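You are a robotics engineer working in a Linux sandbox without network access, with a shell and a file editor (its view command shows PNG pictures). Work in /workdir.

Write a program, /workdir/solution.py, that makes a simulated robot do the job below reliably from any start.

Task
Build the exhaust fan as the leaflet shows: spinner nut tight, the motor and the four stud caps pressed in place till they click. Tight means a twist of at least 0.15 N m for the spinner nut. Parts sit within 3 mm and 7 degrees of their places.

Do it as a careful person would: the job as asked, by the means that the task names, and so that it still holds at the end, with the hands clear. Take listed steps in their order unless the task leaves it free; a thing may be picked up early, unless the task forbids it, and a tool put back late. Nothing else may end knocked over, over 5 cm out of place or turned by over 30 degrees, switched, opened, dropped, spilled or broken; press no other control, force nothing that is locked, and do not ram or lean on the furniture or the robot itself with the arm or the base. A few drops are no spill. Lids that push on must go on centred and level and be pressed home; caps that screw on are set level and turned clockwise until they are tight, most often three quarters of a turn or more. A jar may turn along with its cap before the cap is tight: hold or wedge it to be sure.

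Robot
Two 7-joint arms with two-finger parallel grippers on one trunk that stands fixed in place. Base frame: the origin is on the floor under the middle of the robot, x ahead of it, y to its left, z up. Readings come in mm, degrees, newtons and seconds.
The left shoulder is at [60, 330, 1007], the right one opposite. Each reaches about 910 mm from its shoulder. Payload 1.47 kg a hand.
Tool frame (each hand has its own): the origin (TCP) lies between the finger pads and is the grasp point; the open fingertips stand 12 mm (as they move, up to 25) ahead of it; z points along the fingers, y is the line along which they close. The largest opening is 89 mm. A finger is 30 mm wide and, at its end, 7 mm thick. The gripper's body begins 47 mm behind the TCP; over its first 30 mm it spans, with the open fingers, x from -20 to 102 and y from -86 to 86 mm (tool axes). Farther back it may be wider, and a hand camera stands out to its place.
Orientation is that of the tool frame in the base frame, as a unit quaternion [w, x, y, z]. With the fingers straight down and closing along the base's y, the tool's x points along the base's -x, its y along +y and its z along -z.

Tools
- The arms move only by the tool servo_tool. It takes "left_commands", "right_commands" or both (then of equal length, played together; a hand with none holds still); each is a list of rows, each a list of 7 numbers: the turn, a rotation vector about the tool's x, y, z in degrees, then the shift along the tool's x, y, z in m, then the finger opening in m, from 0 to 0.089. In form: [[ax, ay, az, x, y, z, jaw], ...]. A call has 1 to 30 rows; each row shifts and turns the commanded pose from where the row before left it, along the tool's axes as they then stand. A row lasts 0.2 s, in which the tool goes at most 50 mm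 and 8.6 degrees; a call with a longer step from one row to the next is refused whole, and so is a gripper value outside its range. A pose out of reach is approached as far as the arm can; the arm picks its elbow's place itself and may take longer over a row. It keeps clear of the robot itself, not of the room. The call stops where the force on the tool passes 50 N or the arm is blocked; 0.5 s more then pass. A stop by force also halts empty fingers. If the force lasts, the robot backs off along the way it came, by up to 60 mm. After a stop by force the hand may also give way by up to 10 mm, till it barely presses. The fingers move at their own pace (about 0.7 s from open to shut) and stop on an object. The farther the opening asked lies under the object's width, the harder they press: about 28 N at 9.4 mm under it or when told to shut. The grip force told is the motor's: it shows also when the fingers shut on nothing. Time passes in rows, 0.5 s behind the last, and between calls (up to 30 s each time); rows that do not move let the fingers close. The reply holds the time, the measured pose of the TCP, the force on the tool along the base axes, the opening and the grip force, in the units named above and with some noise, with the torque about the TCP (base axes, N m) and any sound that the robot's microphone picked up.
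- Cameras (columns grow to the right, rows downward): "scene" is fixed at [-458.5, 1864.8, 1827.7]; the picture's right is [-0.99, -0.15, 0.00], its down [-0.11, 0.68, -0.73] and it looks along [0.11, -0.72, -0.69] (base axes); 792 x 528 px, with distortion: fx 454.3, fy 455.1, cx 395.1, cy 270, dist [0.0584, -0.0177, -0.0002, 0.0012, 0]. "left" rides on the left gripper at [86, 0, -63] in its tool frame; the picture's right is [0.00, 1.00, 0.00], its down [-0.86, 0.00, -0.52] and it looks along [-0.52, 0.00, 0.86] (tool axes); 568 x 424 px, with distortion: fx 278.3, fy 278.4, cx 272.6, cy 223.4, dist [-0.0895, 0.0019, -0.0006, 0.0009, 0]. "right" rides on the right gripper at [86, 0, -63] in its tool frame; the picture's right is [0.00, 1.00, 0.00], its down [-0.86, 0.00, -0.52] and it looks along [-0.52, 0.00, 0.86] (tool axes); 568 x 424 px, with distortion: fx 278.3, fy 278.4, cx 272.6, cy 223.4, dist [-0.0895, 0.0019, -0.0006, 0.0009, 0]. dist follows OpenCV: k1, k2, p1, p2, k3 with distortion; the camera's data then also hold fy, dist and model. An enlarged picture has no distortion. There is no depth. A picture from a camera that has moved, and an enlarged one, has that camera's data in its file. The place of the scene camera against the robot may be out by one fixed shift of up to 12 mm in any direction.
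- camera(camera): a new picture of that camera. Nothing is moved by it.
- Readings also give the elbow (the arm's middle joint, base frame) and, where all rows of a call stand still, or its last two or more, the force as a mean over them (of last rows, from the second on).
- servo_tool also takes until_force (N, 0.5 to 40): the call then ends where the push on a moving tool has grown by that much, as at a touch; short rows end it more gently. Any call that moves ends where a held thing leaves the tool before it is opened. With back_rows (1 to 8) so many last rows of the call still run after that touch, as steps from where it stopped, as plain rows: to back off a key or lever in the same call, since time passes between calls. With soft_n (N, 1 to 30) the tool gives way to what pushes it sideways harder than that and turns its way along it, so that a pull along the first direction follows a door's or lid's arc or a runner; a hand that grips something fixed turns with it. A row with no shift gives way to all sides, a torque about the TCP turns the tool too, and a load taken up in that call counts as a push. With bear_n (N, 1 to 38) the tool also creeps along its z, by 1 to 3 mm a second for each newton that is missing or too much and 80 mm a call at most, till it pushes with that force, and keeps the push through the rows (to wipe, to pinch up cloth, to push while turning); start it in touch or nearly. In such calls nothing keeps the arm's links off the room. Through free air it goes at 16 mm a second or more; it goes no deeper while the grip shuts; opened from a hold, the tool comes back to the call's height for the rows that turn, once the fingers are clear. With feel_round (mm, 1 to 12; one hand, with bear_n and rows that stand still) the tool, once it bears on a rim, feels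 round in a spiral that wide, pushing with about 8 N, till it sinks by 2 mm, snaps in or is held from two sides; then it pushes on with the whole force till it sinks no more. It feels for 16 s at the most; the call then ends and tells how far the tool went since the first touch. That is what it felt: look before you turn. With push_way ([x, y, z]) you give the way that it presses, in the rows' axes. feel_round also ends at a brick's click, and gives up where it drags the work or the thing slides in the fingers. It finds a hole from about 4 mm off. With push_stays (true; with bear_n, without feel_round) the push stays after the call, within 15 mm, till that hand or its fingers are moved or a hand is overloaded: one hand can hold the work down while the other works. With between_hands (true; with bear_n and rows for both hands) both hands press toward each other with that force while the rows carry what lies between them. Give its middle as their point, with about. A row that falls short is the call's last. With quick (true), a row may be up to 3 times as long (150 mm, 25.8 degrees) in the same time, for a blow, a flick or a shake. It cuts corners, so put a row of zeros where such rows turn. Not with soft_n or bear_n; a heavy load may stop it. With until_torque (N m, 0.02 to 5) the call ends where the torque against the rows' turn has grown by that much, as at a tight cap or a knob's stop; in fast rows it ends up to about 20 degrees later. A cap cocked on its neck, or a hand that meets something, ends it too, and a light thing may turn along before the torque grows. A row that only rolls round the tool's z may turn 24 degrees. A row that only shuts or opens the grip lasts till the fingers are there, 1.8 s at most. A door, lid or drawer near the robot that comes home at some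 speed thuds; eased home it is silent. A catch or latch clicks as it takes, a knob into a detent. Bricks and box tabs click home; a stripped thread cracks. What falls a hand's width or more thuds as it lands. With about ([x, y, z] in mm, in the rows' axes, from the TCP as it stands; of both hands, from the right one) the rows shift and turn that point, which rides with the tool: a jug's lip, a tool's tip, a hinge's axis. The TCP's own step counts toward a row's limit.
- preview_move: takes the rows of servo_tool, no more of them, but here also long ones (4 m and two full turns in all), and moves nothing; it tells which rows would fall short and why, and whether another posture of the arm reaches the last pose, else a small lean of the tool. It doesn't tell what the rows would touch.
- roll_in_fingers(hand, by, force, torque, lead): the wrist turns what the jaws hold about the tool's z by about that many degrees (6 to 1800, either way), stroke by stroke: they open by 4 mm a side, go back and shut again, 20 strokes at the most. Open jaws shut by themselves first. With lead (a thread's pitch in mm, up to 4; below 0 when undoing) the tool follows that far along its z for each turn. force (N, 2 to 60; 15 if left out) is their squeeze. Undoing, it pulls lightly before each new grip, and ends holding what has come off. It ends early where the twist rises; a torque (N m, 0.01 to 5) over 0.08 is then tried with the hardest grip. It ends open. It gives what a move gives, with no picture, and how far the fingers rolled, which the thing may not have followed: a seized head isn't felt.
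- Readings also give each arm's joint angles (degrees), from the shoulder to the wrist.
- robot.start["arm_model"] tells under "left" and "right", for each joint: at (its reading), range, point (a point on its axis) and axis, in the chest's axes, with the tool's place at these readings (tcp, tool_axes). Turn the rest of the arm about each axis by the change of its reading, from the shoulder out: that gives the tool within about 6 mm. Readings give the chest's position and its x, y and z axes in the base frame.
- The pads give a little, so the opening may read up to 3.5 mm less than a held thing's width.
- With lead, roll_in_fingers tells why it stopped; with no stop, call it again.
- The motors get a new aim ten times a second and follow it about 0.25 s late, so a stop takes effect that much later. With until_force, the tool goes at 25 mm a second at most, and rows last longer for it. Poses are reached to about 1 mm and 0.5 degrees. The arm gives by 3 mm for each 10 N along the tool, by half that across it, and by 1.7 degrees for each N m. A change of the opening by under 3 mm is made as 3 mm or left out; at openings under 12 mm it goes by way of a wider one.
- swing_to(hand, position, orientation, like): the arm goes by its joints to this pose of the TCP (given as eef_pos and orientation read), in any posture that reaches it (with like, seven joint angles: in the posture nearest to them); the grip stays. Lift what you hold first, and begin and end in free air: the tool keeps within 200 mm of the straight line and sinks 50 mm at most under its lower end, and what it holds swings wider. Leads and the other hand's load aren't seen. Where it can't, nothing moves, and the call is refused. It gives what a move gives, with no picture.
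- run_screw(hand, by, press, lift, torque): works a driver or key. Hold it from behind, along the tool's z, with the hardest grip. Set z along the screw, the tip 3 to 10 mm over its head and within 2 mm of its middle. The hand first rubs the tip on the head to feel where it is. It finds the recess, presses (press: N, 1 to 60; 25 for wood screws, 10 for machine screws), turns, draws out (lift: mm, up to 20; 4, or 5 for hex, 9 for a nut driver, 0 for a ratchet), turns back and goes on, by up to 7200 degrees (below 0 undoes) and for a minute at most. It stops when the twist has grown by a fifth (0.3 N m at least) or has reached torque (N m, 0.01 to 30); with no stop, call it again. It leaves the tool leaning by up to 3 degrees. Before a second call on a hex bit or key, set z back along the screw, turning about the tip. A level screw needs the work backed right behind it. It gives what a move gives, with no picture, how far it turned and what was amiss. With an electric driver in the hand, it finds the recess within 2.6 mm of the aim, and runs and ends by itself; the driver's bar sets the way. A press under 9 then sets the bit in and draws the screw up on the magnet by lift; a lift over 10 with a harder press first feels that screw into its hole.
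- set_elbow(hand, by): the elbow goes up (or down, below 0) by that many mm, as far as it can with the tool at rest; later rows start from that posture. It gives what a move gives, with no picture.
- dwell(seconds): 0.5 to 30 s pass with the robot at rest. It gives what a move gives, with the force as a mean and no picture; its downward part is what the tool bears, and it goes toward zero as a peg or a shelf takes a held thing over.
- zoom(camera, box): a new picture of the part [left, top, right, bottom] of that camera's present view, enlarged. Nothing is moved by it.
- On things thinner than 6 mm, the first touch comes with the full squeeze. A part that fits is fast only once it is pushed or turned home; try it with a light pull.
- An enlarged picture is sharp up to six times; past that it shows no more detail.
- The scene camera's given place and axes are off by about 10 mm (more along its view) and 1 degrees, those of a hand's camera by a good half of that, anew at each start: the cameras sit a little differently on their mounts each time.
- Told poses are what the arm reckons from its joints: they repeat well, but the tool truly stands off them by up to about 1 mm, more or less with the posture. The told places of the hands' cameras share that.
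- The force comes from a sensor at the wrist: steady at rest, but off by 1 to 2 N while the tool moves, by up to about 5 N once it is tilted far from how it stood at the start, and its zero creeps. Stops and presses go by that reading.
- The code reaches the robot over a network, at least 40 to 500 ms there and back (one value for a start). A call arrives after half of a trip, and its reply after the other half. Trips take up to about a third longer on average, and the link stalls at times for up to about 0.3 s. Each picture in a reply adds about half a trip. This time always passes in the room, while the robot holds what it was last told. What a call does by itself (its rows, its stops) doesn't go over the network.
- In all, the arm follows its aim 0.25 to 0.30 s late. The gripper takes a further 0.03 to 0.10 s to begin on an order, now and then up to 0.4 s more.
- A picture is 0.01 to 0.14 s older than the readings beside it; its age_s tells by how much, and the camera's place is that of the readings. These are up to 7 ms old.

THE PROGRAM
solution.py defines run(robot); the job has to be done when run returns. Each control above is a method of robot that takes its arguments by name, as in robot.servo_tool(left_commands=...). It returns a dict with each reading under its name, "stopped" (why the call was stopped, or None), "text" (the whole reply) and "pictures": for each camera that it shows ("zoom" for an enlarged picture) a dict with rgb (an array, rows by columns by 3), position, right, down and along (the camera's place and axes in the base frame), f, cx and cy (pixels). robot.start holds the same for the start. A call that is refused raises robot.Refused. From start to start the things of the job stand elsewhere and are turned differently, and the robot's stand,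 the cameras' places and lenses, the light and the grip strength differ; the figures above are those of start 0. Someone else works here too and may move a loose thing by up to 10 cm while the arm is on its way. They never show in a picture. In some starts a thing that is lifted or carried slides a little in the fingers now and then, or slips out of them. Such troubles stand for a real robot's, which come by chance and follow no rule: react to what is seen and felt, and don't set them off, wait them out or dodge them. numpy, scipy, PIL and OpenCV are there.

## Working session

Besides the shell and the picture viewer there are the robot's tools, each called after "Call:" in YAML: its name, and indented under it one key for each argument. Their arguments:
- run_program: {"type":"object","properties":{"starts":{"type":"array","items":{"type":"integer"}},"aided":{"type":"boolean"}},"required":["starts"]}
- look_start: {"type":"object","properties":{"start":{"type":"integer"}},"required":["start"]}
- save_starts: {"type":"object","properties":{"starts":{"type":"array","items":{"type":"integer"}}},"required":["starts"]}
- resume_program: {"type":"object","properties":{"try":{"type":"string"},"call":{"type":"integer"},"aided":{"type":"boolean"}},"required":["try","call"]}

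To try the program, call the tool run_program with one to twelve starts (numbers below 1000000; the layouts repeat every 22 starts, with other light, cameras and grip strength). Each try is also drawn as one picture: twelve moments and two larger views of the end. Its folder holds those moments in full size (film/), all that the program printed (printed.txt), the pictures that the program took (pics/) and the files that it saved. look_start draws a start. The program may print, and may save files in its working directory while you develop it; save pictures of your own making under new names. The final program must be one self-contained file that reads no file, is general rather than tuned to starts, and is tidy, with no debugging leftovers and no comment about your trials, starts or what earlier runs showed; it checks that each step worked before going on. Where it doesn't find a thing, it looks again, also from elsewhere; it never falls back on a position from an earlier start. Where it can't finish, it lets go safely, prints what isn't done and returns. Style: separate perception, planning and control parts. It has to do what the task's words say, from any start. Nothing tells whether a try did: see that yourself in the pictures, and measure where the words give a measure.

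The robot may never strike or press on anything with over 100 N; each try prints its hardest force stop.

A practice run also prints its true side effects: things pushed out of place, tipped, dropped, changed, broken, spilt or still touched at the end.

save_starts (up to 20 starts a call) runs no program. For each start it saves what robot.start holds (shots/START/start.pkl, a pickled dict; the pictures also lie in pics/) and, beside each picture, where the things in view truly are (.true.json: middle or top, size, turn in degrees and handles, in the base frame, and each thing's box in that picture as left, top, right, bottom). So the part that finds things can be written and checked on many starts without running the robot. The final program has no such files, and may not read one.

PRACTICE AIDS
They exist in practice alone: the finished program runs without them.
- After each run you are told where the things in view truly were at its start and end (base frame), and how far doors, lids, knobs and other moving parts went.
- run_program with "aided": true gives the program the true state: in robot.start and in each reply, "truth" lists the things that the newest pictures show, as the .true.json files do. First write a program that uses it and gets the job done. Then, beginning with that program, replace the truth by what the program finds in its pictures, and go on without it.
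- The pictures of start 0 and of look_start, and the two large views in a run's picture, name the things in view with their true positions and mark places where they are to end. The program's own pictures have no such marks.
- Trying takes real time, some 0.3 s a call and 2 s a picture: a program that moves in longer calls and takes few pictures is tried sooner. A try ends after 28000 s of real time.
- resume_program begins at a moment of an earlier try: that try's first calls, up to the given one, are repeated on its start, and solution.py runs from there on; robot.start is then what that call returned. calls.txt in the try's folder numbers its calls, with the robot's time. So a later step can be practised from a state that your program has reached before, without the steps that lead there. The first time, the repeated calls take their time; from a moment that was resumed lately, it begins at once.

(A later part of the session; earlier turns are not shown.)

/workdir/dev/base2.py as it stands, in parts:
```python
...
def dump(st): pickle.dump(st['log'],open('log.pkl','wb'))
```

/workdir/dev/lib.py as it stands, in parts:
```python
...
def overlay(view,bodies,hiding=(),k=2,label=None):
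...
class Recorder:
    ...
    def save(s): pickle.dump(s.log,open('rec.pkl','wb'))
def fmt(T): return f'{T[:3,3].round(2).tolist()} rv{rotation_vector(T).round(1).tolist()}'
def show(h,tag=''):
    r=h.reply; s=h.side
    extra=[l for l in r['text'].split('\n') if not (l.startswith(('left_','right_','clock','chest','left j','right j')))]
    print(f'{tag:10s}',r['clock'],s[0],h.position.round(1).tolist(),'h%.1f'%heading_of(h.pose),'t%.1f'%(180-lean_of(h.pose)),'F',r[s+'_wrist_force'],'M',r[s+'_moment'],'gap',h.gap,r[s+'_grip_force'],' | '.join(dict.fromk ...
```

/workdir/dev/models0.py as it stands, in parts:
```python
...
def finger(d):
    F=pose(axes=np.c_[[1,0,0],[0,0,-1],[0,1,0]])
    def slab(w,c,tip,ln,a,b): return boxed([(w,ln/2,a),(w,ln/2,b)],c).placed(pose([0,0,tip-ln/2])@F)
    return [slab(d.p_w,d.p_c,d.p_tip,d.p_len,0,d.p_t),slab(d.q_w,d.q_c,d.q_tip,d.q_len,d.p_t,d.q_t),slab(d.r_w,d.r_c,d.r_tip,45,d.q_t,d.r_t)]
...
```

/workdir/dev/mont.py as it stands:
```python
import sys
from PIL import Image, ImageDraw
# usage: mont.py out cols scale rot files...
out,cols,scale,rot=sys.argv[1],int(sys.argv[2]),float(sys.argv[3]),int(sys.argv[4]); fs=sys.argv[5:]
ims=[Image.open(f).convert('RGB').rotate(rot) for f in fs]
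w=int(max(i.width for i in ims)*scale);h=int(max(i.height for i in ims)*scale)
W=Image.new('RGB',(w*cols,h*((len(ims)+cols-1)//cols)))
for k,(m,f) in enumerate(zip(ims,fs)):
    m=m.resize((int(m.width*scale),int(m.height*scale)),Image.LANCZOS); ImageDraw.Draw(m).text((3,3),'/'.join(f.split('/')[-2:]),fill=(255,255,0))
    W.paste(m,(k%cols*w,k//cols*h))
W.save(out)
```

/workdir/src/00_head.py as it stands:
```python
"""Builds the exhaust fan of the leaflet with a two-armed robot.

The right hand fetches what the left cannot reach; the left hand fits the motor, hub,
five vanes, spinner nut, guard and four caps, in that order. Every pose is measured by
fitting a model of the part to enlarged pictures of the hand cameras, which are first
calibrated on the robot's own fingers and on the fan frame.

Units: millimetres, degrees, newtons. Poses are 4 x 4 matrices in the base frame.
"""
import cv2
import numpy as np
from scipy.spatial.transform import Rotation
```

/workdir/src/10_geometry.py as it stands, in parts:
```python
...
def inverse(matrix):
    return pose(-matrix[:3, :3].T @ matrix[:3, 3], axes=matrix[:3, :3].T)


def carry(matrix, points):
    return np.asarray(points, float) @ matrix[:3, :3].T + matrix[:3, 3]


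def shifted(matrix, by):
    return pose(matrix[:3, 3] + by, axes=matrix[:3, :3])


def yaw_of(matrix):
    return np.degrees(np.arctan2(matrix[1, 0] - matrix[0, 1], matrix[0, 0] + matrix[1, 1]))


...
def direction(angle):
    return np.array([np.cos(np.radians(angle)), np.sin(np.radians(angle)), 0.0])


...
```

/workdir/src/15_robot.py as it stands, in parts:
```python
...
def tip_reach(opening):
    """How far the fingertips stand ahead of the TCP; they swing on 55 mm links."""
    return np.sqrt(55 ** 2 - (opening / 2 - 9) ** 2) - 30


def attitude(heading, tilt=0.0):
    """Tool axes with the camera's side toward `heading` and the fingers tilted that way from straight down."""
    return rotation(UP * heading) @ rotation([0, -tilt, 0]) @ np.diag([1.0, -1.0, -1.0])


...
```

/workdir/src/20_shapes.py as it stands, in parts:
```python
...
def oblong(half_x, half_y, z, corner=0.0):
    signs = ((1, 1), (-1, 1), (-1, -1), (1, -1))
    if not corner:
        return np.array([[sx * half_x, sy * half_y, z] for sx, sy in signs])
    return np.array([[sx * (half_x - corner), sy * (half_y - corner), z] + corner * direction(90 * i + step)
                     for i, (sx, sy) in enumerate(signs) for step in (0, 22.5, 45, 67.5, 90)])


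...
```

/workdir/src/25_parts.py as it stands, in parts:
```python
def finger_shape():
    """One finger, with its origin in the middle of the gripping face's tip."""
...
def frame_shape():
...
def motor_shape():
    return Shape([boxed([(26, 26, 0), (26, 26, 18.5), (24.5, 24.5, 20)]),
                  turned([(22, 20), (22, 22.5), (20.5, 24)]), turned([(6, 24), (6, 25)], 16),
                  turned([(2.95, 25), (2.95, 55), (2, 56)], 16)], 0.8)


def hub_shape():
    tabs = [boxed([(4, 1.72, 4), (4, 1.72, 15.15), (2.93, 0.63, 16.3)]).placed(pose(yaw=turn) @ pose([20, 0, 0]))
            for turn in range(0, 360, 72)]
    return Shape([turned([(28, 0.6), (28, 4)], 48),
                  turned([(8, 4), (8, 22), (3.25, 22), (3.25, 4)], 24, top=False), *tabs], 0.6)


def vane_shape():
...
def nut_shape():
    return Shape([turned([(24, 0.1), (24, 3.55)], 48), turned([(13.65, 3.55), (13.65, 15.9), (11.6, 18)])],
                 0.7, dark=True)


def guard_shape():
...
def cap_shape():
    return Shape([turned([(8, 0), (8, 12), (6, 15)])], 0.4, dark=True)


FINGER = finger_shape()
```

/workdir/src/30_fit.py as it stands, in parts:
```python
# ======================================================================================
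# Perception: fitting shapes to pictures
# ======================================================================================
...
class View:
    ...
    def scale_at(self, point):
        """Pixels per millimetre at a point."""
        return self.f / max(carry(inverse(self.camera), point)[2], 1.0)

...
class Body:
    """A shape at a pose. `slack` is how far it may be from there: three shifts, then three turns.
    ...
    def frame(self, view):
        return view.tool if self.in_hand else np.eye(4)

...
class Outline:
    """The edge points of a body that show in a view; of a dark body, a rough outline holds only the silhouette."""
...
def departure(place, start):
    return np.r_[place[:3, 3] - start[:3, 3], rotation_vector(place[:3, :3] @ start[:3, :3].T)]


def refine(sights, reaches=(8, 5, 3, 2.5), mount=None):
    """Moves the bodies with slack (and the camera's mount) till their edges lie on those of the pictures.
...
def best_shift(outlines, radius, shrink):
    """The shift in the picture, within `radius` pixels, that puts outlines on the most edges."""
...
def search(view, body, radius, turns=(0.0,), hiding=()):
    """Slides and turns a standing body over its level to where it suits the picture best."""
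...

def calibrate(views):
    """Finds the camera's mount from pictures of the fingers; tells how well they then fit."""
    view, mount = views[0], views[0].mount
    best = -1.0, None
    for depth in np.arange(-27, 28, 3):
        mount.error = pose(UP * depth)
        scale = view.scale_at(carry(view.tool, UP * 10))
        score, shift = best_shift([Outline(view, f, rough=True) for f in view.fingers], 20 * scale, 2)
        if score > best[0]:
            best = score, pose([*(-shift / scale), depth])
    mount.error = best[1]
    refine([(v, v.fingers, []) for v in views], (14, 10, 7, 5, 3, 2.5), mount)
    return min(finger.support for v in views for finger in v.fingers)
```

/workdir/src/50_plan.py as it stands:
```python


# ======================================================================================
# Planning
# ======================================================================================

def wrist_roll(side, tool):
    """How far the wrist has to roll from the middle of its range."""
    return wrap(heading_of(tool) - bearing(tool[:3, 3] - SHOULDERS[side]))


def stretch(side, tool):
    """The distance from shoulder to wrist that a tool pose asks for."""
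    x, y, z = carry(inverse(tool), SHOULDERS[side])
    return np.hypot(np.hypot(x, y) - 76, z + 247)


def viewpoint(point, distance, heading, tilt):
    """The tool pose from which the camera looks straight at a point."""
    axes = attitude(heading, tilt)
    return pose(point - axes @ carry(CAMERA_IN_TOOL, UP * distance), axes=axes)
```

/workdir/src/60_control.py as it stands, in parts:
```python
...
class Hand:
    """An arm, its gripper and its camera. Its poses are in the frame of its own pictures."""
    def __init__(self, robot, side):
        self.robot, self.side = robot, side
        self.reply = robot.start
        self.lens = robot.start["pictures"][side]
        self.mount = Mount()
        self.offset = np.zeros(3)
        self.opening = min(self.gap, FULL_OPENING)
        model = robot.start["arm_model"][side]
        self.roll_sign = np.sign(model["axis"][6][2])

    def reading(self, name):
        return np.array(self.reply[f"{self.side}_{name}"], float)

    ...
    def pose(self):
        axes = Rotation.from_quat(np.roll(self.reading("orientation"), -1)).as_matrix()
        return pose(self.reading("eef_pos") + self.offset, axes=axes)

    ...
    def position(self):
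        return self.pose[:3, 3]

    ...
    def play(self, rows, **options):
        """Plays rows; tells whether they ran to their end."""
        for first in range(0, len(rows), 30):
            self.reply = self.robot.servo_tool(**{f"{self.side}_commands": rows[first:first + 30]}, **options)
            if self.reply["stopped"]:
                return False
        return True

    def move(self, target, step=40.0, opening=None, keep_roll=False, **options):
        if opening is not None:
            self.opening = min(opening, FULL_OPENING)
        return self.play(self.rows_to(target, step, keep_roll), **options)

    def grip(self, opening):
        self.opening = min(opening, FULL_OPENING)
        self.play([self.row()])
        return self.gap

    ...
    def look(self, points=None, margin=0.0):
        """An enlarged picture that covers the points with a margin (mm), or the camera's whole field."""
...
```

```bash
cd /workdir; python3 - <<'E'
s=open('/workdir/src/30_fit.py').read()
a=s.index('def calibrate')
s=s[:a]+'''def calibrate(views):
    """Finds the camera's mount from pictures of the fingers; tells whether they then fit."""
    view, mount = views[0], views[0].mount
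    guesses = []
    for depth in np.arange(-27, 28, 3):
        mount.error = pose(UP * depth)
        scale = view.scale_at(carry(view.tool, UP * 10))
        score, shift = best_shift([Outline(view, finger, rough=True) for finger in view.fingers], 20 * scale, 2)
        guesses.append((score, pose([*(-shift / scale), depth])))
    results = []
    for _, mount.error in sorted(guesses, key=lambda guess: -guess[0])[:4]:
        refine([(v, v.fingers, []) for v in views], (14, 10, 7, 5, 3, 2.5), mount)
        results.append((np.mean([finger.support for v in views for finger in v.fingers]), mount.error))
    support, mount.error = max(results, key=lambda result: result[0])
    return support > 0.5
'''
open('/workdir/src/30_fit.py','w').write(s)
s=open('/workdir/src/00_head.py').read()
s=s.replace("import cv2\n","from dataclasses import dataclass\n\nimport cv2\n")
open('/workdir/src/00_head.py','w').write(s)
s=open('/workdir/src/25_parts.py').read()
s=s.replace("FINGER = finger_shape()\n",'''@dataclass(frozen=True)
class Grip:
    """A way to hold a part, in the part's frame."""

    width: float
    floor: float                # the height of the fingers' lowest point
    turns: tuple = (0,)         # headings of the tool
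    centre: float = 0.0         # where the fingertips stand along the part's x
    tilts: tuple = (0, 45)


@dataclass(frozen=True, eq=False)
class Kind:
    name: str
    shape: Shape
    symmetry: int               # the turn after which it looks the same; 0 if it is round
    grips: tuple = ()

    @property
    def height(self):
        return self.shape.corners[:, 2].max()

    @property
    def alike(self):
        """Turns about its axis that change nothing."""
        return [pose(yaw=turn) for turn in range(0, 360, self.symmetry or 15)]


FINGER = finger_shape()
FRAME = Kind("frame", frame_shape(), 90)
MOTOR = Kind("motor", motor_shape(), 90, (Grip(52, 3), Grip(52, 9.5)))
HUB = Kind("hub", hub_shape(), 72, (Grip(44.4, 6, (90, 270), 1.8, (0, 10)), Grip(46.7, 5.5, (0, 180), 5.8)))
VANE = Kind("vane", vane_shape(), 360, tuple(Grip(10.6, floor, (0, 180), centre)
                                             for floor in (3, 11) for centre in (-9.5, -13, -16.5)))
NUT = Kind("spinner nut", nut_shape(), 0, (Grip(27, 5.5),))
GUARD = Kind("guard", guard_shape(), 90, (Grip(28, 51, (-30, -15, 0, 15, 30), tilts=(0, 30)),))
CAP = Kind("stud cap", cap_shape(), 0, (Grip(16, 4), Grip(16, 9, tilts=(0, 10))))
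''')
open('/workdir/src/25_parts.py','w').write(s)
E
cat >> src/50_plan.py <<'E'


def grasp_pose(grip, turn, tilt):
    """The tool's pose in the part's frame."""
    slope = np.radians(tilt)
    tip_height = grip.floor + 12.6 * np.sin(slope) + 3.2 * (1 - np.cos(slope))
    tip = pose([grip.centre, 0, tip_height], axes=attitude(turn, tilt))
    return shifted(tip, 4 * np.sin(slope) * direction(turn)) @ pose(-UP * tip_reach(grip.width))


def clearance(tool, shut, opened, points):
    """How far points stay from the gripper while its fingers go between two openings."""
    if not len(points):
        return np.inf
    x, y, z = carry(inverse(tool), points).T
    side, back = np.abs(y), z - max(tip_reach(shut), tip_reach(opened))
    gaps = [np.maximum.reduce([np.abs(x) - half_width, shut / 2 - side, side - opened / 2 - thickness, back + start])
            for half_width, thickness, start in ((15.8, 7, 0), (7.8, 14, 8), (16, 30, 38))]
    gaps += [np.maximum.reduce([x - 110, rear - x, side - 86, z + start]) for rear, start in ((-20, 47), (-55, 77))]
    return float(np.min(gaps))


def surface_points(bodies):
    clouds = [carry(body.pose, np.vstack([body.shape.points[::4], body.shape.corners])) for body in bodies]
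    return np.vstack([np.zeros((0, 3)), *clouds])
E
cat > dev/ex.py <<'E'
from lib import *
np.set_printoptions(suppress=True,linewidth=200)
IMS=[]
def keep(v,bodies,hiding=(),label=''):
    Image.fromarray(overlay(v,bodies,hiding,k=1,label=label)).save(f'o{len(IMS):02d}_{label}.png'); IMS.append(1)
def home(h): return pose([480,330*(1 if h.side=='left' else -1),980],axes=attitude(0,10))
def setup(robot):
    H=[Hand(robot,s) for s in ('left','right')]
    for h in H:
        p=home(h)[:3,3].copy(); p[2]=max(p[2],h.position[2])
        h.move(pose(p,axes=h.pose[:3,:3]),keep_roll=True); h.move(pose(p+[100,0,0],axes=attitude(0,20)))
        V=[]
        for g in (30,80):
            h.grip(g); h.play([h.row()]); V.append(h.look(carry(h.pose,[[x,y*(g/2+10),z] for x in (-16,16) for y in (-1,1) for z in (-5,tip_reach(g))]),15))
        print(calibrate(V),departure(h.mount.error,np.eye(4)).round(2)); h.move(home(h))
    return H
def save_state(H,**kw): pickle.dump(dict(m=[h.mount.error for h in H],o=[h.offset for h in H],op=[h.opening for h in H],**kw),open('state.pkl','wb'))
def load_state(robot,path):
    d=pickle.load(open(path,'rb')); st=pickle.load(open('/workdir/shots/0/start.pkl','rb'))
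    for k in ('pictures','arm_model'): robot.start[k]=st[k]
    H=[Hand(robot,s) for s in ('left','right')]
    for h,m,o,op in zip(H,d['m'],d['o'],d['op']): h.mount.error=m; h.offset=o; h.opening=op
    return H,d
def travel(h,T,level,**kw):
    p=h.pose
    if p[2,3]<level-1: h.move(shifted(p,UP*(level-p[2,3])),keep_roll=True,step=20)
    z=max(level,T[2,3]); h.move(shifted(T,UP*(z-T[2,3])),**kw)
    if z>T[2,3]+1: h.move(T,step=20)
def corners(b): return carry(b.pose,b.shape.corners)
def locate(h,kind,guess,hiding=(),radius=12,turns=None,label=''):
    b=Body(kind.shape,guess,(5,5,3,1,1,8 if kind.symmetry else .01)); v=h.look(corners(b),radius*.7)
    sc=search(v,b,radius,turns or ((-8,-4,0,4,8) if kind.symmetry else (0,)),hiding); refine([(v,[b],list(hiding))])
    print('  locate',kind.name,round(sc,2),round(b.support,2),fmt(b.pose)); keep(v,[b],hiding,kind.name.replace(' ','')+label); return b,v
def pick(h,kind,guess,grip,turn,tilt,level=880,extra=12):
    G=grasp_pose(grip,turn,tilt)
    up=lambda P: pose(P[:3,3],yaw_of(P))
    travel(h,shifted(up(guess)@G,UP*(kind.height-grip.floor+50)),level,opening=max(70,grip.width+extra))
    b,v1=locate(h,kind,guess)
    h.move(shifted(up(b.pose)@G,UP*(kind.height-grip.floor+6)),step=20,opening=grip.width+extra)
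    v2=h.look(corners(b),4); c=Body(kind.shape,b.pose,(2,2,2,1,1,3 if kind.symmetry else .01)); refine([(v2,[c],[])]); print('  second',round(c.support,2),departure(c.pose,b.pose).round(2))
    refine([(v1,[b],[]),(v2,[b],[])],(5,3,2.5)); print('  joint',round(b.support,2),fmt(b.pose)); keep(v2,[b],(),'second')
    T=up(b.pose)@G
    h.move(T,step=5,until_force=6); print('  err',departure(h.pose,T).round(2)); h.grip(0); show(h,'gripped')
    return inverse(h.pose)@b.pose
def inhand(h,kind,hold,label='held',slack=(3,1,3,2,5,3),hiding=()):
    b=Body(kind.shape,hold,slack,in_hand=True)
    if not kind.symmetry: pass
    v=h.look(carry(h.pose@hold,kind.shape.corners),3); refine([(v,[b],list(hiding))],(14,9,6,4,3,2.5))
    print('  held',round(b.support,2),departure(b.pose,hold).round(2),'off',h.offset.round(2)); keep(v,[b],hiding,label); return b
def put(h,kind,hold,where,grip,level=850):
    T=where@inverse(hold)
    h.move(shifted(h.pose,UP*25),step=8); travel(h,shifted(T,UP*15),level,step=25); hold=inhand(h,kind,hold).pose; T=where@inverse(hold)
    h.move(shifted(T,-UP*4),step=4,until_force=3); show(h,'set'); P=h.pose@hold; print('  put',fmt(P)); h.grip(grip.width+14); h.move(shifted(h.pose,UP*(kind.height+15)),step=15); return P
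E
cat > solution.py <<'E'
import sys; sys.path.insert(0,'/workdir/dev')
from ex import *
def run(robot):
    robot=Recorder(robot)
    try: go(robot)
    finally: robot.save()
def go(robot):
    H=L,R=setup(robot)
    F=pose([702,104,740],-87)
    L.move(viewpoint(F[:3,3],230,-20,20),opening=89); f,_=locate(L,FRAME,F,turns=(-3,0,3))
    # drag by the ring wall
    d=direction(-20); P=f.pose[:3,3]-78.7*d+UP*(32+25); T=pose(P,axes=attitude(70))
    travel(L,shifted(T,UP*25),880,opening=20); L.move(T,step=5,until_force=6); show(L,'ring'); L.grip(0); show(L,'grip')
    L.move(shifted(L.pose,-d*15),step=3,until_force=20); show(L,'drag'); L.play([L.row()]*3); show(L,'rest')
    L.grip(20); L.move(shifted(L.pose,UP*40)); L.move(viewpoint(F[:3,3],230,-20,20),opening=89); f,_=locate(L,FRAME,f.pose,radius=25,turns=(-3,0,3))
    L.move(home(L))
    g=MOTOR.grips[0]; hold=pick(R,MOTOR,pose([789,-112,744],-9),g,0,30)
    P=put(R,MOTOR,hold,pose([530,60,740],0),g); travel(R,home(R),900)
    g=MOTOR.grips[1]; hold=pick(L,MOTOR,P,g,0,0)
    L.move(shifted(L.pose,UP*55),step=8)
    target=f.pose@pose(UP*4,90); travel(L,shifted(target@inverse(hold),UP*30),835,step=25)
    b=inhand(L,MOTOR,hold); hold=b.pose
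    v=L.look(carry(f.pose,oblong(45,45,8)),5); c=Body(FRAME.shape,f.pose,(2,2,.7,.2,.2,1)); refine([(v,[c],[b])]); print('frame again',c.support,departure(c.pose,f.pose).round(2)); keep(v,[c,b],(),'hover'); f=c
    save_state(H,f=f.pose,hold=hold); print('CALL',len(robot.log)-1)
    target=f.pose@pose(UP*4,90); T=target@inverse(hold)
    for dz in (15,10.5):
        L.move(shifted(T,UP*dz),step=4); print(' err',departure(L.pose,shifted(T,UP*dz)).round(2))
    L.move(shifted(T,-UP*2),step=2,until_force=5); show(L,'insert'); print(' err',departure(L.pose,T).round(2))
    for k in range(12):
        L.play([L.row([0,0,1]),L.row(),L.row()]); show(L,'push'); 
        if abs(L.reading('wrist_force')[2])>35: break
    print(' err',departure(L.pose,T).round(2))
    L.play([L.row([0,0,-(k+1)])]); L.grip(66); L.move(shifted(L.pose,UP*60),step=15)
    m,_=locate(L,MOTOR,target,[f],radius=3); print((inverse(f.pose)@m.pose)[:3,3].round(2))
    save_state(H,f=f.pose,m=None) if 0 else None
E
true
```

```text
(no output)
```

Call:
run_program:
  starts: [0]

```text
start 0: the program ran to its end; ended at 145 s after 81 calls; force stops 0; side effects: none; picture: runs/011_start0/film.png
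truly, at the start (base frame, mm): exhaust fan frame middle [702.0, 104.0, 762.0], turned -87.0 degrees; blade hub middle [772.0, -217.0, 755.0], turned -99.0 degrees; orange fan vane middle [598.0, -91.0, 753.0], turned -99.0 degrees; orange fan vane middle [582.0, -190.0, 753.0], turned -99.0 degrees; orange fan vane middle [659.0, -101.0, 753.0], turned -99.0 degrees; orange fan vane middle [643.0, -200.0, 753.0], turned -99.0 degrees; orange fan vane middle [720.0, -111.0, 753.0], turned -99.0 degrees; wire guard middle [723.0, 374.0, 776.0], turned -90.0 degrees; square motor middle [789.0, -112.0, 772.0], turned -99.0 degrees; spinner nut middle [705.0, -206.0, 753.0], turned -99.0 degrees; stud cap middle [591.0, 449.0, 751.0], turned -90.0 degrees; stud cap middle [591.0, 399.0, 751.0], turned -90.0 degrees; stud cap middle [591.0, 349.0, 751.0], turned -90.0 degrees; stud cap middle [591.0, 299.0, 751.0], turned -90.0 degrees; vane tray middle [689.0, -155.0, 747.0], turned -99.0 degrees; guard tray middle [691.0, 374.0, 746.0], turned -90.0 degrees
truly, at the end (base frame, mm): exhaust fan frame middle [689.0, 109.0, 762.0], turned -88.0 degrees; blade hub middle [772.0, -217.0, 755.0], turned -99.0 degrees; orange fan vane middle [598.0, -91.0, 753.0], turned -99.0 degrees; orange fan vane middle [582.0, -190.0, 753.0], turned -99.0 degrees; orange fan vane middle [659.0, -101.0, 753.0], turned -99.0 degrees; orange fan vane middle [643.0, -200.0, 753.0], turned -99.0 degrees; orange fan vane middle [720.0, -111.0, 753.0], turned -99.0 degrees; wire guard middle [723.0, 374.0, 776.0], turned -90.0 degrees; square motor middle [689.0, 108.0, 773.0], turned -88.0 degrees; spinner nut middle [705.0, -206.0, 753.0], turned -99.0 degrees; stud cap middle [591.0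, 449.0, 751.0], turned -90.0 degrees; stud cap middle [591.0, 399.0, 751.0], turned -90.0 degrees; stud cap middle [591.0, 349.0, 751.0], turned -90.0 degrees; stud cap middle [591.0, 299.0, 751.0], turned -90.0 degrees; vane tray middle [689.0, -155.0, 747.0], turned -99.0 degrees; guard tray middle [691.0, 374.0, 746.0], turned -90.0 degrees
52.0 28.1 stopped in row 5 (right hand): the force on the tool changed by as much as was asked; the commanded pose now lies on the row's line, as far along as the tool got
  put [530.37, 61.24, 745.6] rv[0.2, 1.1, -0.2]
  locate motor 0.61 0.47 [530.59, 62.57, 744.16] rv[0.6, 0.4, -0.2]
  second 0.54 [-0.69 -0.03 -1.61  0.26 -1.31  0.54]
  joint 0.45 [530.13, 62.67, 743.27] rv[0.8, 0.2, -0.3]
  err [-0.36  0.88  0.33  0.11  0.11  0.18]
gripped    107.1 l [529.6, 63.0, 775.2] h-0.1 t0.1 F [0.1, -0.6, 0.1] M [0.08, -0.02, -0.02] gap 52.0 27.8 
  held 0.71 [-2.26 -0.33  3.47 -0.95 -0.07 -0.31] off [-0.81  1.66  0.61]
frame again 0.7979686589530819 [ 0.06  0.19 -0.22 -0.02 -0.    0.13]
CALL 62
 err [-0.51 -0.06 -0.05 -0.09  0.36  0.24]
 err [-0.01  0.44  0.45  0.49 -0.09 -0.33]
insert     121.3 l [689.7, 110.0, 781.1] h2.1 t0.1 F [0.0, 0.2, -2.2] M [0.02, 0.05, 0.02] gap 52.0 27.8 stopped in row 7 (left hand): the force on the tool changed by as much as was asked; the commanded pose now lies on the row's line, as far along as the tool got
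 err [ 0.69  0.04  2.05  0.03 -0.1  -0.22]
push       122.8 l [689.7, 110.0, 781.0] h2.1 t0.1 F [0.0, 0.1, -0.3] M [0.02, 0.07, 0.01] gap 52.0 27.8 
push       124.5 l [689.7, 110.0, 781.0] h2.1 t0.1 F [-0.2, 0.2, 2.4] M [0.02, 0.08, 0.01] gap 52.0 27.7 
push       126.0 l [689.8, 110.0, 780.9] h2.1 t0.1 F [-0.4, 0.3, 4.2] M [0.04, 0.15, 0.02] gap 52.0 27.9 
push       127.6 l [689.8, 110.0, 780.9] h2.1 t0.1 F [-1.4, 0.7, 5.6] M [0.04, 0.17, 0.04] gap 52.0 27.5 
push       129.2 l [689.8, 110.0, 780.9] h2.1 t0.1 F [-2.6, 1.0, 7.3] M [0.04, 0.17, 0.06] gap 52.0 28.6 
push       130.7 l [689.8, 110.0, 780.9] h2.2 t0.1 F [-3.7, 1.3, 8.8] M [0.07, 0.19, 0.07] gap 52.0 27.8 
push       132.2 l [689.8, 110.0, 780.9] h2.2 t0.1 F [-4.5, 1.8, 10.3] M [0.06, 0.23, 0.08] gap 52.0 27.5 
push       133.7 l [689.8, 110.0, 780.9] h2.2 t0.1 F [-5.3, 2.0, 11.8] M [0.07, 0.28, 0.06] gap 52.0 27.9 
push       135.2 l [689.8, 110.0, 780.9] h2.2 t0.1 F [-6.5, 2.4, 13.3] M [0.1, 0.29, 0.07] gap 52.0 27.9 
push       136.7 l [689.8, 110.0, 780.8] h2.2 t0.1 F [-7.5, 2.7, 14.8] M [0.1, 0.29, 0.08] gap 52.0 27.7 
push       138.2 l [689.8, 110.0, 780.8] h2.2 t0.1 F [-8.5, 3.1, 16.2] M [0.08, 0.31, 0.07] gap 52.0 27.6 
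push       139.7 l [689.8, 110.0, 780.8] h2.2 t0.1 F [-9.4, 3.6, 17.7] M [0.08, 0.35, 0.06] gap 52.0 28.6 
 err [ 0.79  0.04  1.75  0.03 -0.1  -0.1 ]
  locate motor 0.65 0.8 [687.2, 109.59, 744.81] rv[-0.1, 0.2, 2.4]
[ 0.18 -0.21  5.18]
```

```bash
cd /workdir; head -24 runs/011_start0/printed.txt | cut -c1-250; python3 dev/mont.py /tmp/m.png 4 .8 0 runs/011_start0/o*.png
```

```text
True [-7.84  3.4   8.69 -0.23 -0.14  0.16]
True [-3.24  2.07 -5.64  0.15 -0.29  0.07]
  locate frame 0.74 0.89 [700.68, 105.5, 739.88] rv[-0.2, 0.0, -87.1]
ring       45.6 l [626.7, 131.8, 796.6] h70.0 t0.3 F [0.2, -0.1, 0.0] M [0.02, 0.04, 0.02] gap 19.6 0.1 
grip       46.9 l [626.6, 132.0, 796.9] h70.4 t0.1 F [-0.6, 0.0, 0.3] M [0.0, 0.07, 0.23] gap 4.4 26.3 
drag       48.8 l [613.7, 136.6, 796.8] h69.9 t0.3 F [2.3, -0.7, -0.1] M [-0.05, 0.05, -0.04] gap 4.4 26.7 
rest       50.4 l [613.6, 136.7, 796.8] h69.9 t0.3 F [2.5, -1.0, 0.0] M [0.01, -0.03, -0.02] gap 4.4 26.5 
  locate frame 0.61 0.91 [687.33, 109.58, 739.85] rv[-0.2, -0.0, -87.7]
  locate motor 0.5 0.67 [789.55, -112.48, 743.77] rv[0.1, 0.0, -9.2]
  second 0.73 [ 0.16 -0.03  0.31 -0.19  0.06  0.05]
  joint 0.71 [789.68, -112.49, 744.0] rv[-0.0, -0.0, -9.1]
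  err [-0.44 -0.26  0.76  0.3   0.09  0.07]
gripped    73.8 r [780.0, -111.4, 773.6] h-9.1 t29.9 F [-0.4, 0.0, 0.0] M [-0.03, -0.07, 0.0] gap 52.0 28.0 
  held 0.43 [-1.71  0.14  0.95  0.4  -3.47  0.13] off [1.14 0.78 0.19]
set        85.0 r [520.3, 61.1, 776.5] h-0.2 t32.3 F [0.1, -0.7, -2.7] M [0.07, -0.06, 0.0] gap 52.0 28.1 stopped in row 5 (right hand): the force on the tool changed by as much as was asked; the commanded pose now lies on the row's line, as far alon
  put [530.37, 61.24, 745.6] rv[0.2, 1.1, -0.2]
  locate motor 0.61 0.47 [530.59, 62.57, 744.16] rv[0.6, 0.4, -0.2]
  second 0.54 [-0.69 -0.03 -1.61  0.26 -1.31  0.54]
  joint 0.45 [530.13, 62.67, 743.27] rv[0.8, 0.2, -0.3]
  err [-0.36  0.88  0.33  0.11  0.11  0.18]
gripped    107.1 l [529.6, 63.0, 775.2] h-0.1 t0.1 F [0.1, -0.6, 0.1] M [0.08, -0.02, -0.02] gap 52.0 27.8 
  held 0.71 [-2.26 -0.33  3.47 -0.95 -0.07 -0.31] off [-0.81  1.66  0.61]
frame again 0.7979686589530819 [ 0.06  0.19 -0.22 -0.02 -0.    0.13]
CALL 62
```

View /tmp/m.png

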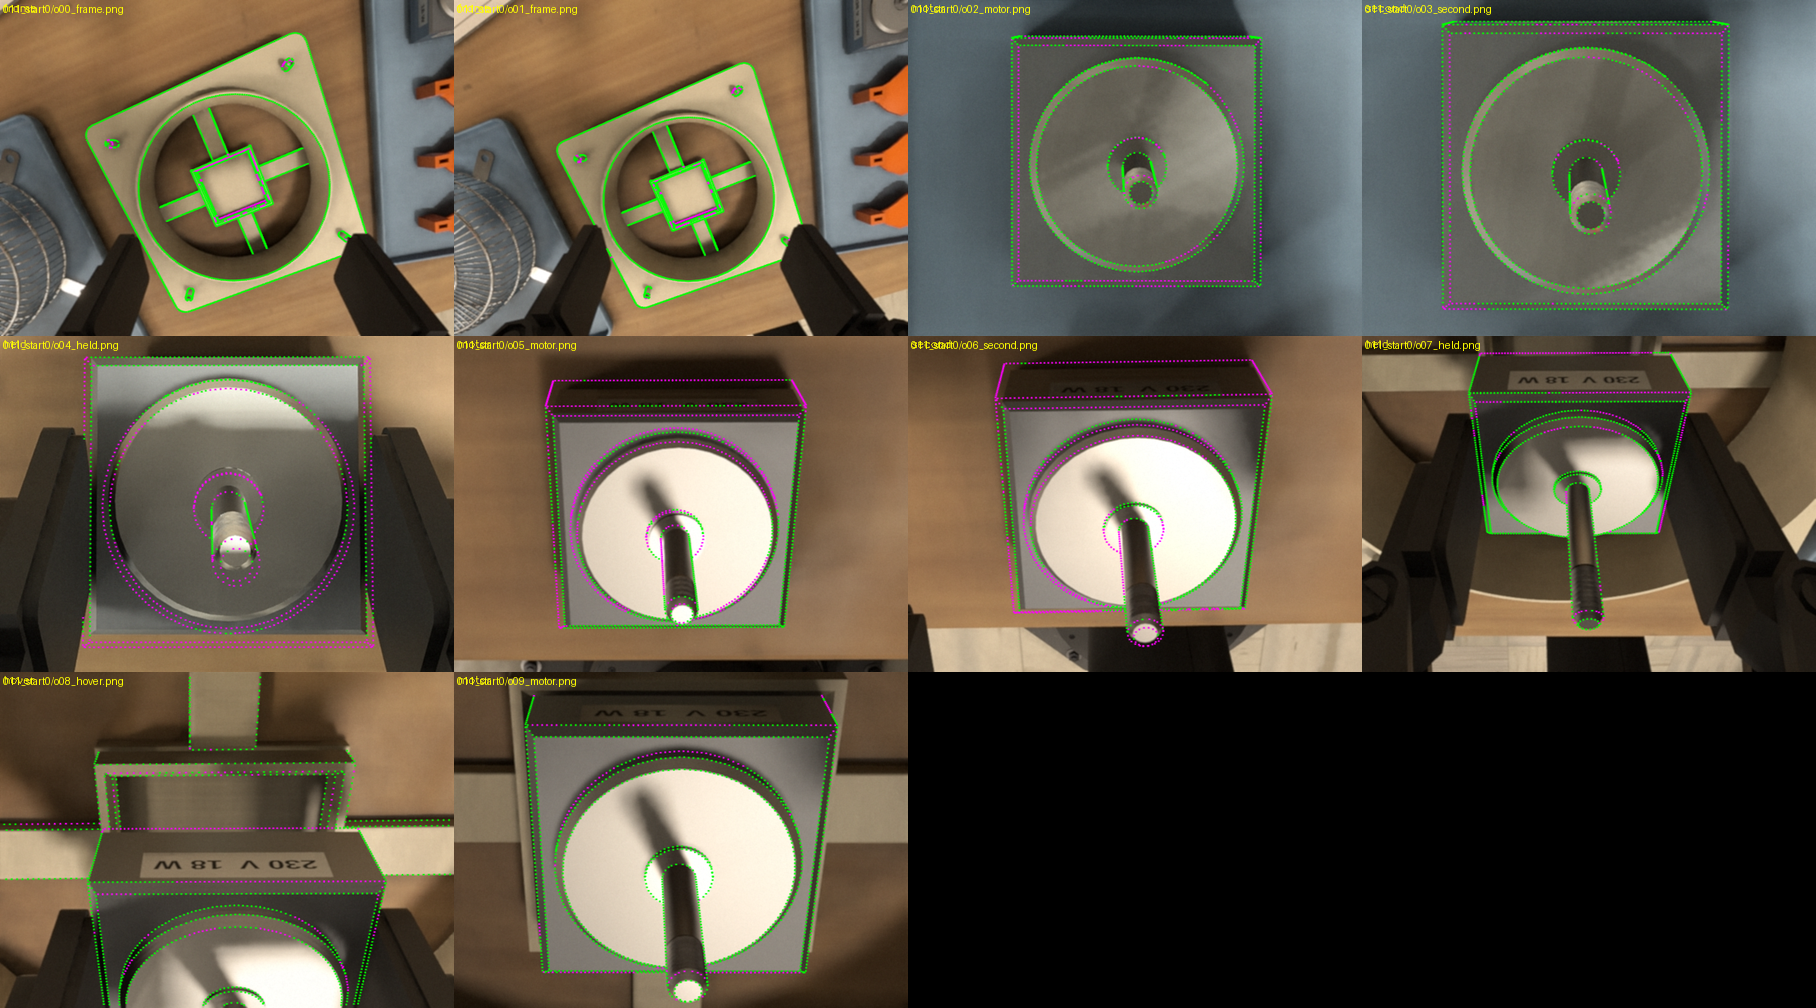

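```bash
cd /workdir; cat > solution.py <<'E'
import sys; sys.path.insert(0,'/workdir/dev')
from ex import *
def run(robot):
    H,d=load_state(robot,'/workdir/runs/011_start0/state.pkl'); L,R=H
    f=Body(FRAME.shape,d['f']); hold=d['hold']
    target=f.pose@pose(UP*4,90); T=target@inverse(hold)
    L.move(shifted(T,UP*1),step=2,until_force=10); show(L,'insert'); print(' err',departure(L.pose,T).round(2))
    for b in (10,18):
        L.play([L.row()]*3,bear_n=b); show(L,f'bear{b}'); print(' err',departure(L.pose,T).round(2))
    L.play([L.row()]*3); show(L,'after')
    for b in (18,25,32,38):
        L.play([L.row()]*10,bear_n=b,soft_n=2); show(L,f'soft{b}'); print(' err',departure(L.pose,T).round(2))
    L.play([L.row()]*3); show(L,'after')
    L.grip(66); show(L,'open'); L.move(shifted(L.pose,UP*60),step=15); show(L,'up')
    m,_=locate(L,MOTOR,target,[f],radius=3); print((inverse(f.pose)@m.pose)[:3,3].round(2))
E
```

```text
(no output)
```

Call:
resume_program:
  try: "runs/011_start0"
  call: 64

```text
start 0: the program ran to its end; ended at 145 s after 12 calls; force stops 0; side effects: none; picture: runs/012_start0/film.png
truly, at the start (base frame, mm): exhaust fan frame middle [702.0, 104.0, 762.0], turned -87.0 degrees; blade hub middle [772.0, -217.0, 755.0], turned -99.0 degrees; orange fan vane middle [598.0, -91.0, 753.0], turned -99.0 degrees; orange fan vane middle [582.0, -190.0, 753.0], turned -99.0 degrees; orange fan vane middle [659.0, -101.0, 753.0], turned -99.0 degrees; orange fan vane middle [643.0, -200.0, 753.0], turned -99.0 degrees; orange fan vane middle [720.0, -111.0, 753.0], turned -99.0 degrees; wire guard middle [723.0, 374.0, 776.0], turned -90.0 degrees; square motor middle [789.0, -112.0, 772.0], turned -99.0 degrees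; spinner nut middle [705.0, -206.0, 753.0], turned -99.0 degrees; stud cap middle [591.0, 449.0, 751.0], turned -90.0 degrees; stud cap middle [591.0, 399.0, 751.0], turned -90.0 degrees; stud cap middle [591.0, 349.0, 751.0], turned -90.0 degrees; stud cap middle [591.0, 299.0, 751.0], turned -90.0 degrees; vane tray middle [689.0, -155.0, 747.0], turned -99.0 degrees; guard tray middle [691.0, 374.0, 746.0], turned -90.0 degrees
truly, at the end (base frame, mm): exhaust fan frame middle [688.0, 110.0, 762.0], turned -88.0 degrees; blade hub middle [772.0, -217.0, 755.0], turned -99.0 degrees; orange fan vane middle [598.0, -91.0, 753.0], turned -99.0 degrees; orange fan vane middle [582.0, -190.0, 753.0], turned -99.0 degrees; orange fan vane middle [659.0, -101.0, 753.0], turned -99.0 degrees; orange fan vane middle [643.0, -200.0, 753.0], turned -99.0 degrees; orange fan vane middle [720.0, -111.0, 753.0], turned -99.0 degrees; wire guard middle [723.0, 374.0, 776.0], turned -90.0 degrees; square motor middle [688.0, 110.0, 772.0], turned -87.0 degrees; spinner nut middle [705.0, -206.0, 753.0], turned -99.0 degrees; stud cap middle [591.0, 449.0, 751.0], turned -90.0 degrees; stud cap middle [591.0, 399.0, 751.0], turned -90.0 degrees; stud cap middle [591.0, 349.0, 751.0], turned -90.0 degrees; stud cap middle [591.0, 299.0, 751.0], turned -90.0 degrees; guard tray middle [691.0, 374.0, 746.0], turned -90.0 degrees; vane tray middle [689.0, -155.0, 747.0], turned -99.0 degrees
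insert     120.8 l [689.4, 110.1, 781.2] h2.5 t0.1 F [-0.5, 0.6, -0.9] M [0.03, 0.09, -0.02] gap 52.0 28.0 
 err [ 0.39  0.14  2.15  0.03 -0.1   0.24]
bear10     122.2 l [689.5, 110.0, 781.1] h2.4 t0.0 F [-6.1, 3.6, 7.6] M [0.05, 0.27, -0.13] gap 52.0 27.8 
 err [0.49 0.04 2.05 0.03 0.02 0.13]
bear18     123.9 l [689.6, 110.0, 781.0] h2.3 t0.0 F [-10.6, 5.0, 15.1] M [0.13, 0.39, -0.2] gap 52.0 28.3 
 err [0.59 0.04 1.95 0.03 0.02 0.01]
after      125.6 l [689.7, 109.9, 781.0] h2.2 t0.0 F [-10.3, 5.0, 15.0] M [0.13, 0.44, -0.21] gap 52.0 27.7 
soft18     128.6 l [688.5, 110.2, 780.8] h2.6 t1.3 F [-1.9, 1.6, 15.1] M [0.11, 0.26, -0.12] gap 52.0 27.6 
 err [-0.51  0.24  1.75 -0.17 -1.25  0.36]
soft25     131.6 l [688.4, 110.4, 780.3] h2.6 t2.1 F [-2.1, 0.9, 22.3] M [0.03, 0.19, -0.09] gap 52.0 28.3 
 err [-0.61  0.44  1.25 -0.62 -1.94  0.36]
soft32     134.5 l [688.8, 110.6, 775.8] h2.7 t2.4 F [-1.4, 1.0, 28.4] M [0.23, 0.18, -0.1] gap 52.0 28.2 heard: snap
 err [-0.21  0.64 -3.25 -0.5  -2.28  0.47]
soft38     137.4 l [688.8, 110.4, 775.6] h2.7 t2.4 F [-1.2, 1.7, 34.0] M [0.07, 0.17, -0.23] gap 52.0 27.9 
 err [-0.21  0.44 -3.45  0.08 -2.39  0.47]
after      138.9 l [688.8, 110.4, 775.6] h2.7 t2.4 F [-1.1, 1.4, 33.9] M [0.09, 0.18, -0.22] gap 52.0 28.5 
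open       141.5 l [688.9, 110.3, 775.8] h2.6 t2.3 F [0.2, -0.1, 0.2] M [0.02, 0.03, 0.0] gap 65.6 0.1 
up         144.0 l [679.6, 114.7, 803.6] h3.1 t0.5 F [0.1, 0.1, 0.0] M [-0.02, 0.02, 0.01] gap 65.6 0.0 
  locate motor 0.53 0.78 [686.74, 111.0, 743.53] rv[-0.1, 0.2, 2.6]
[-1.25 -0.6   3.91]
```

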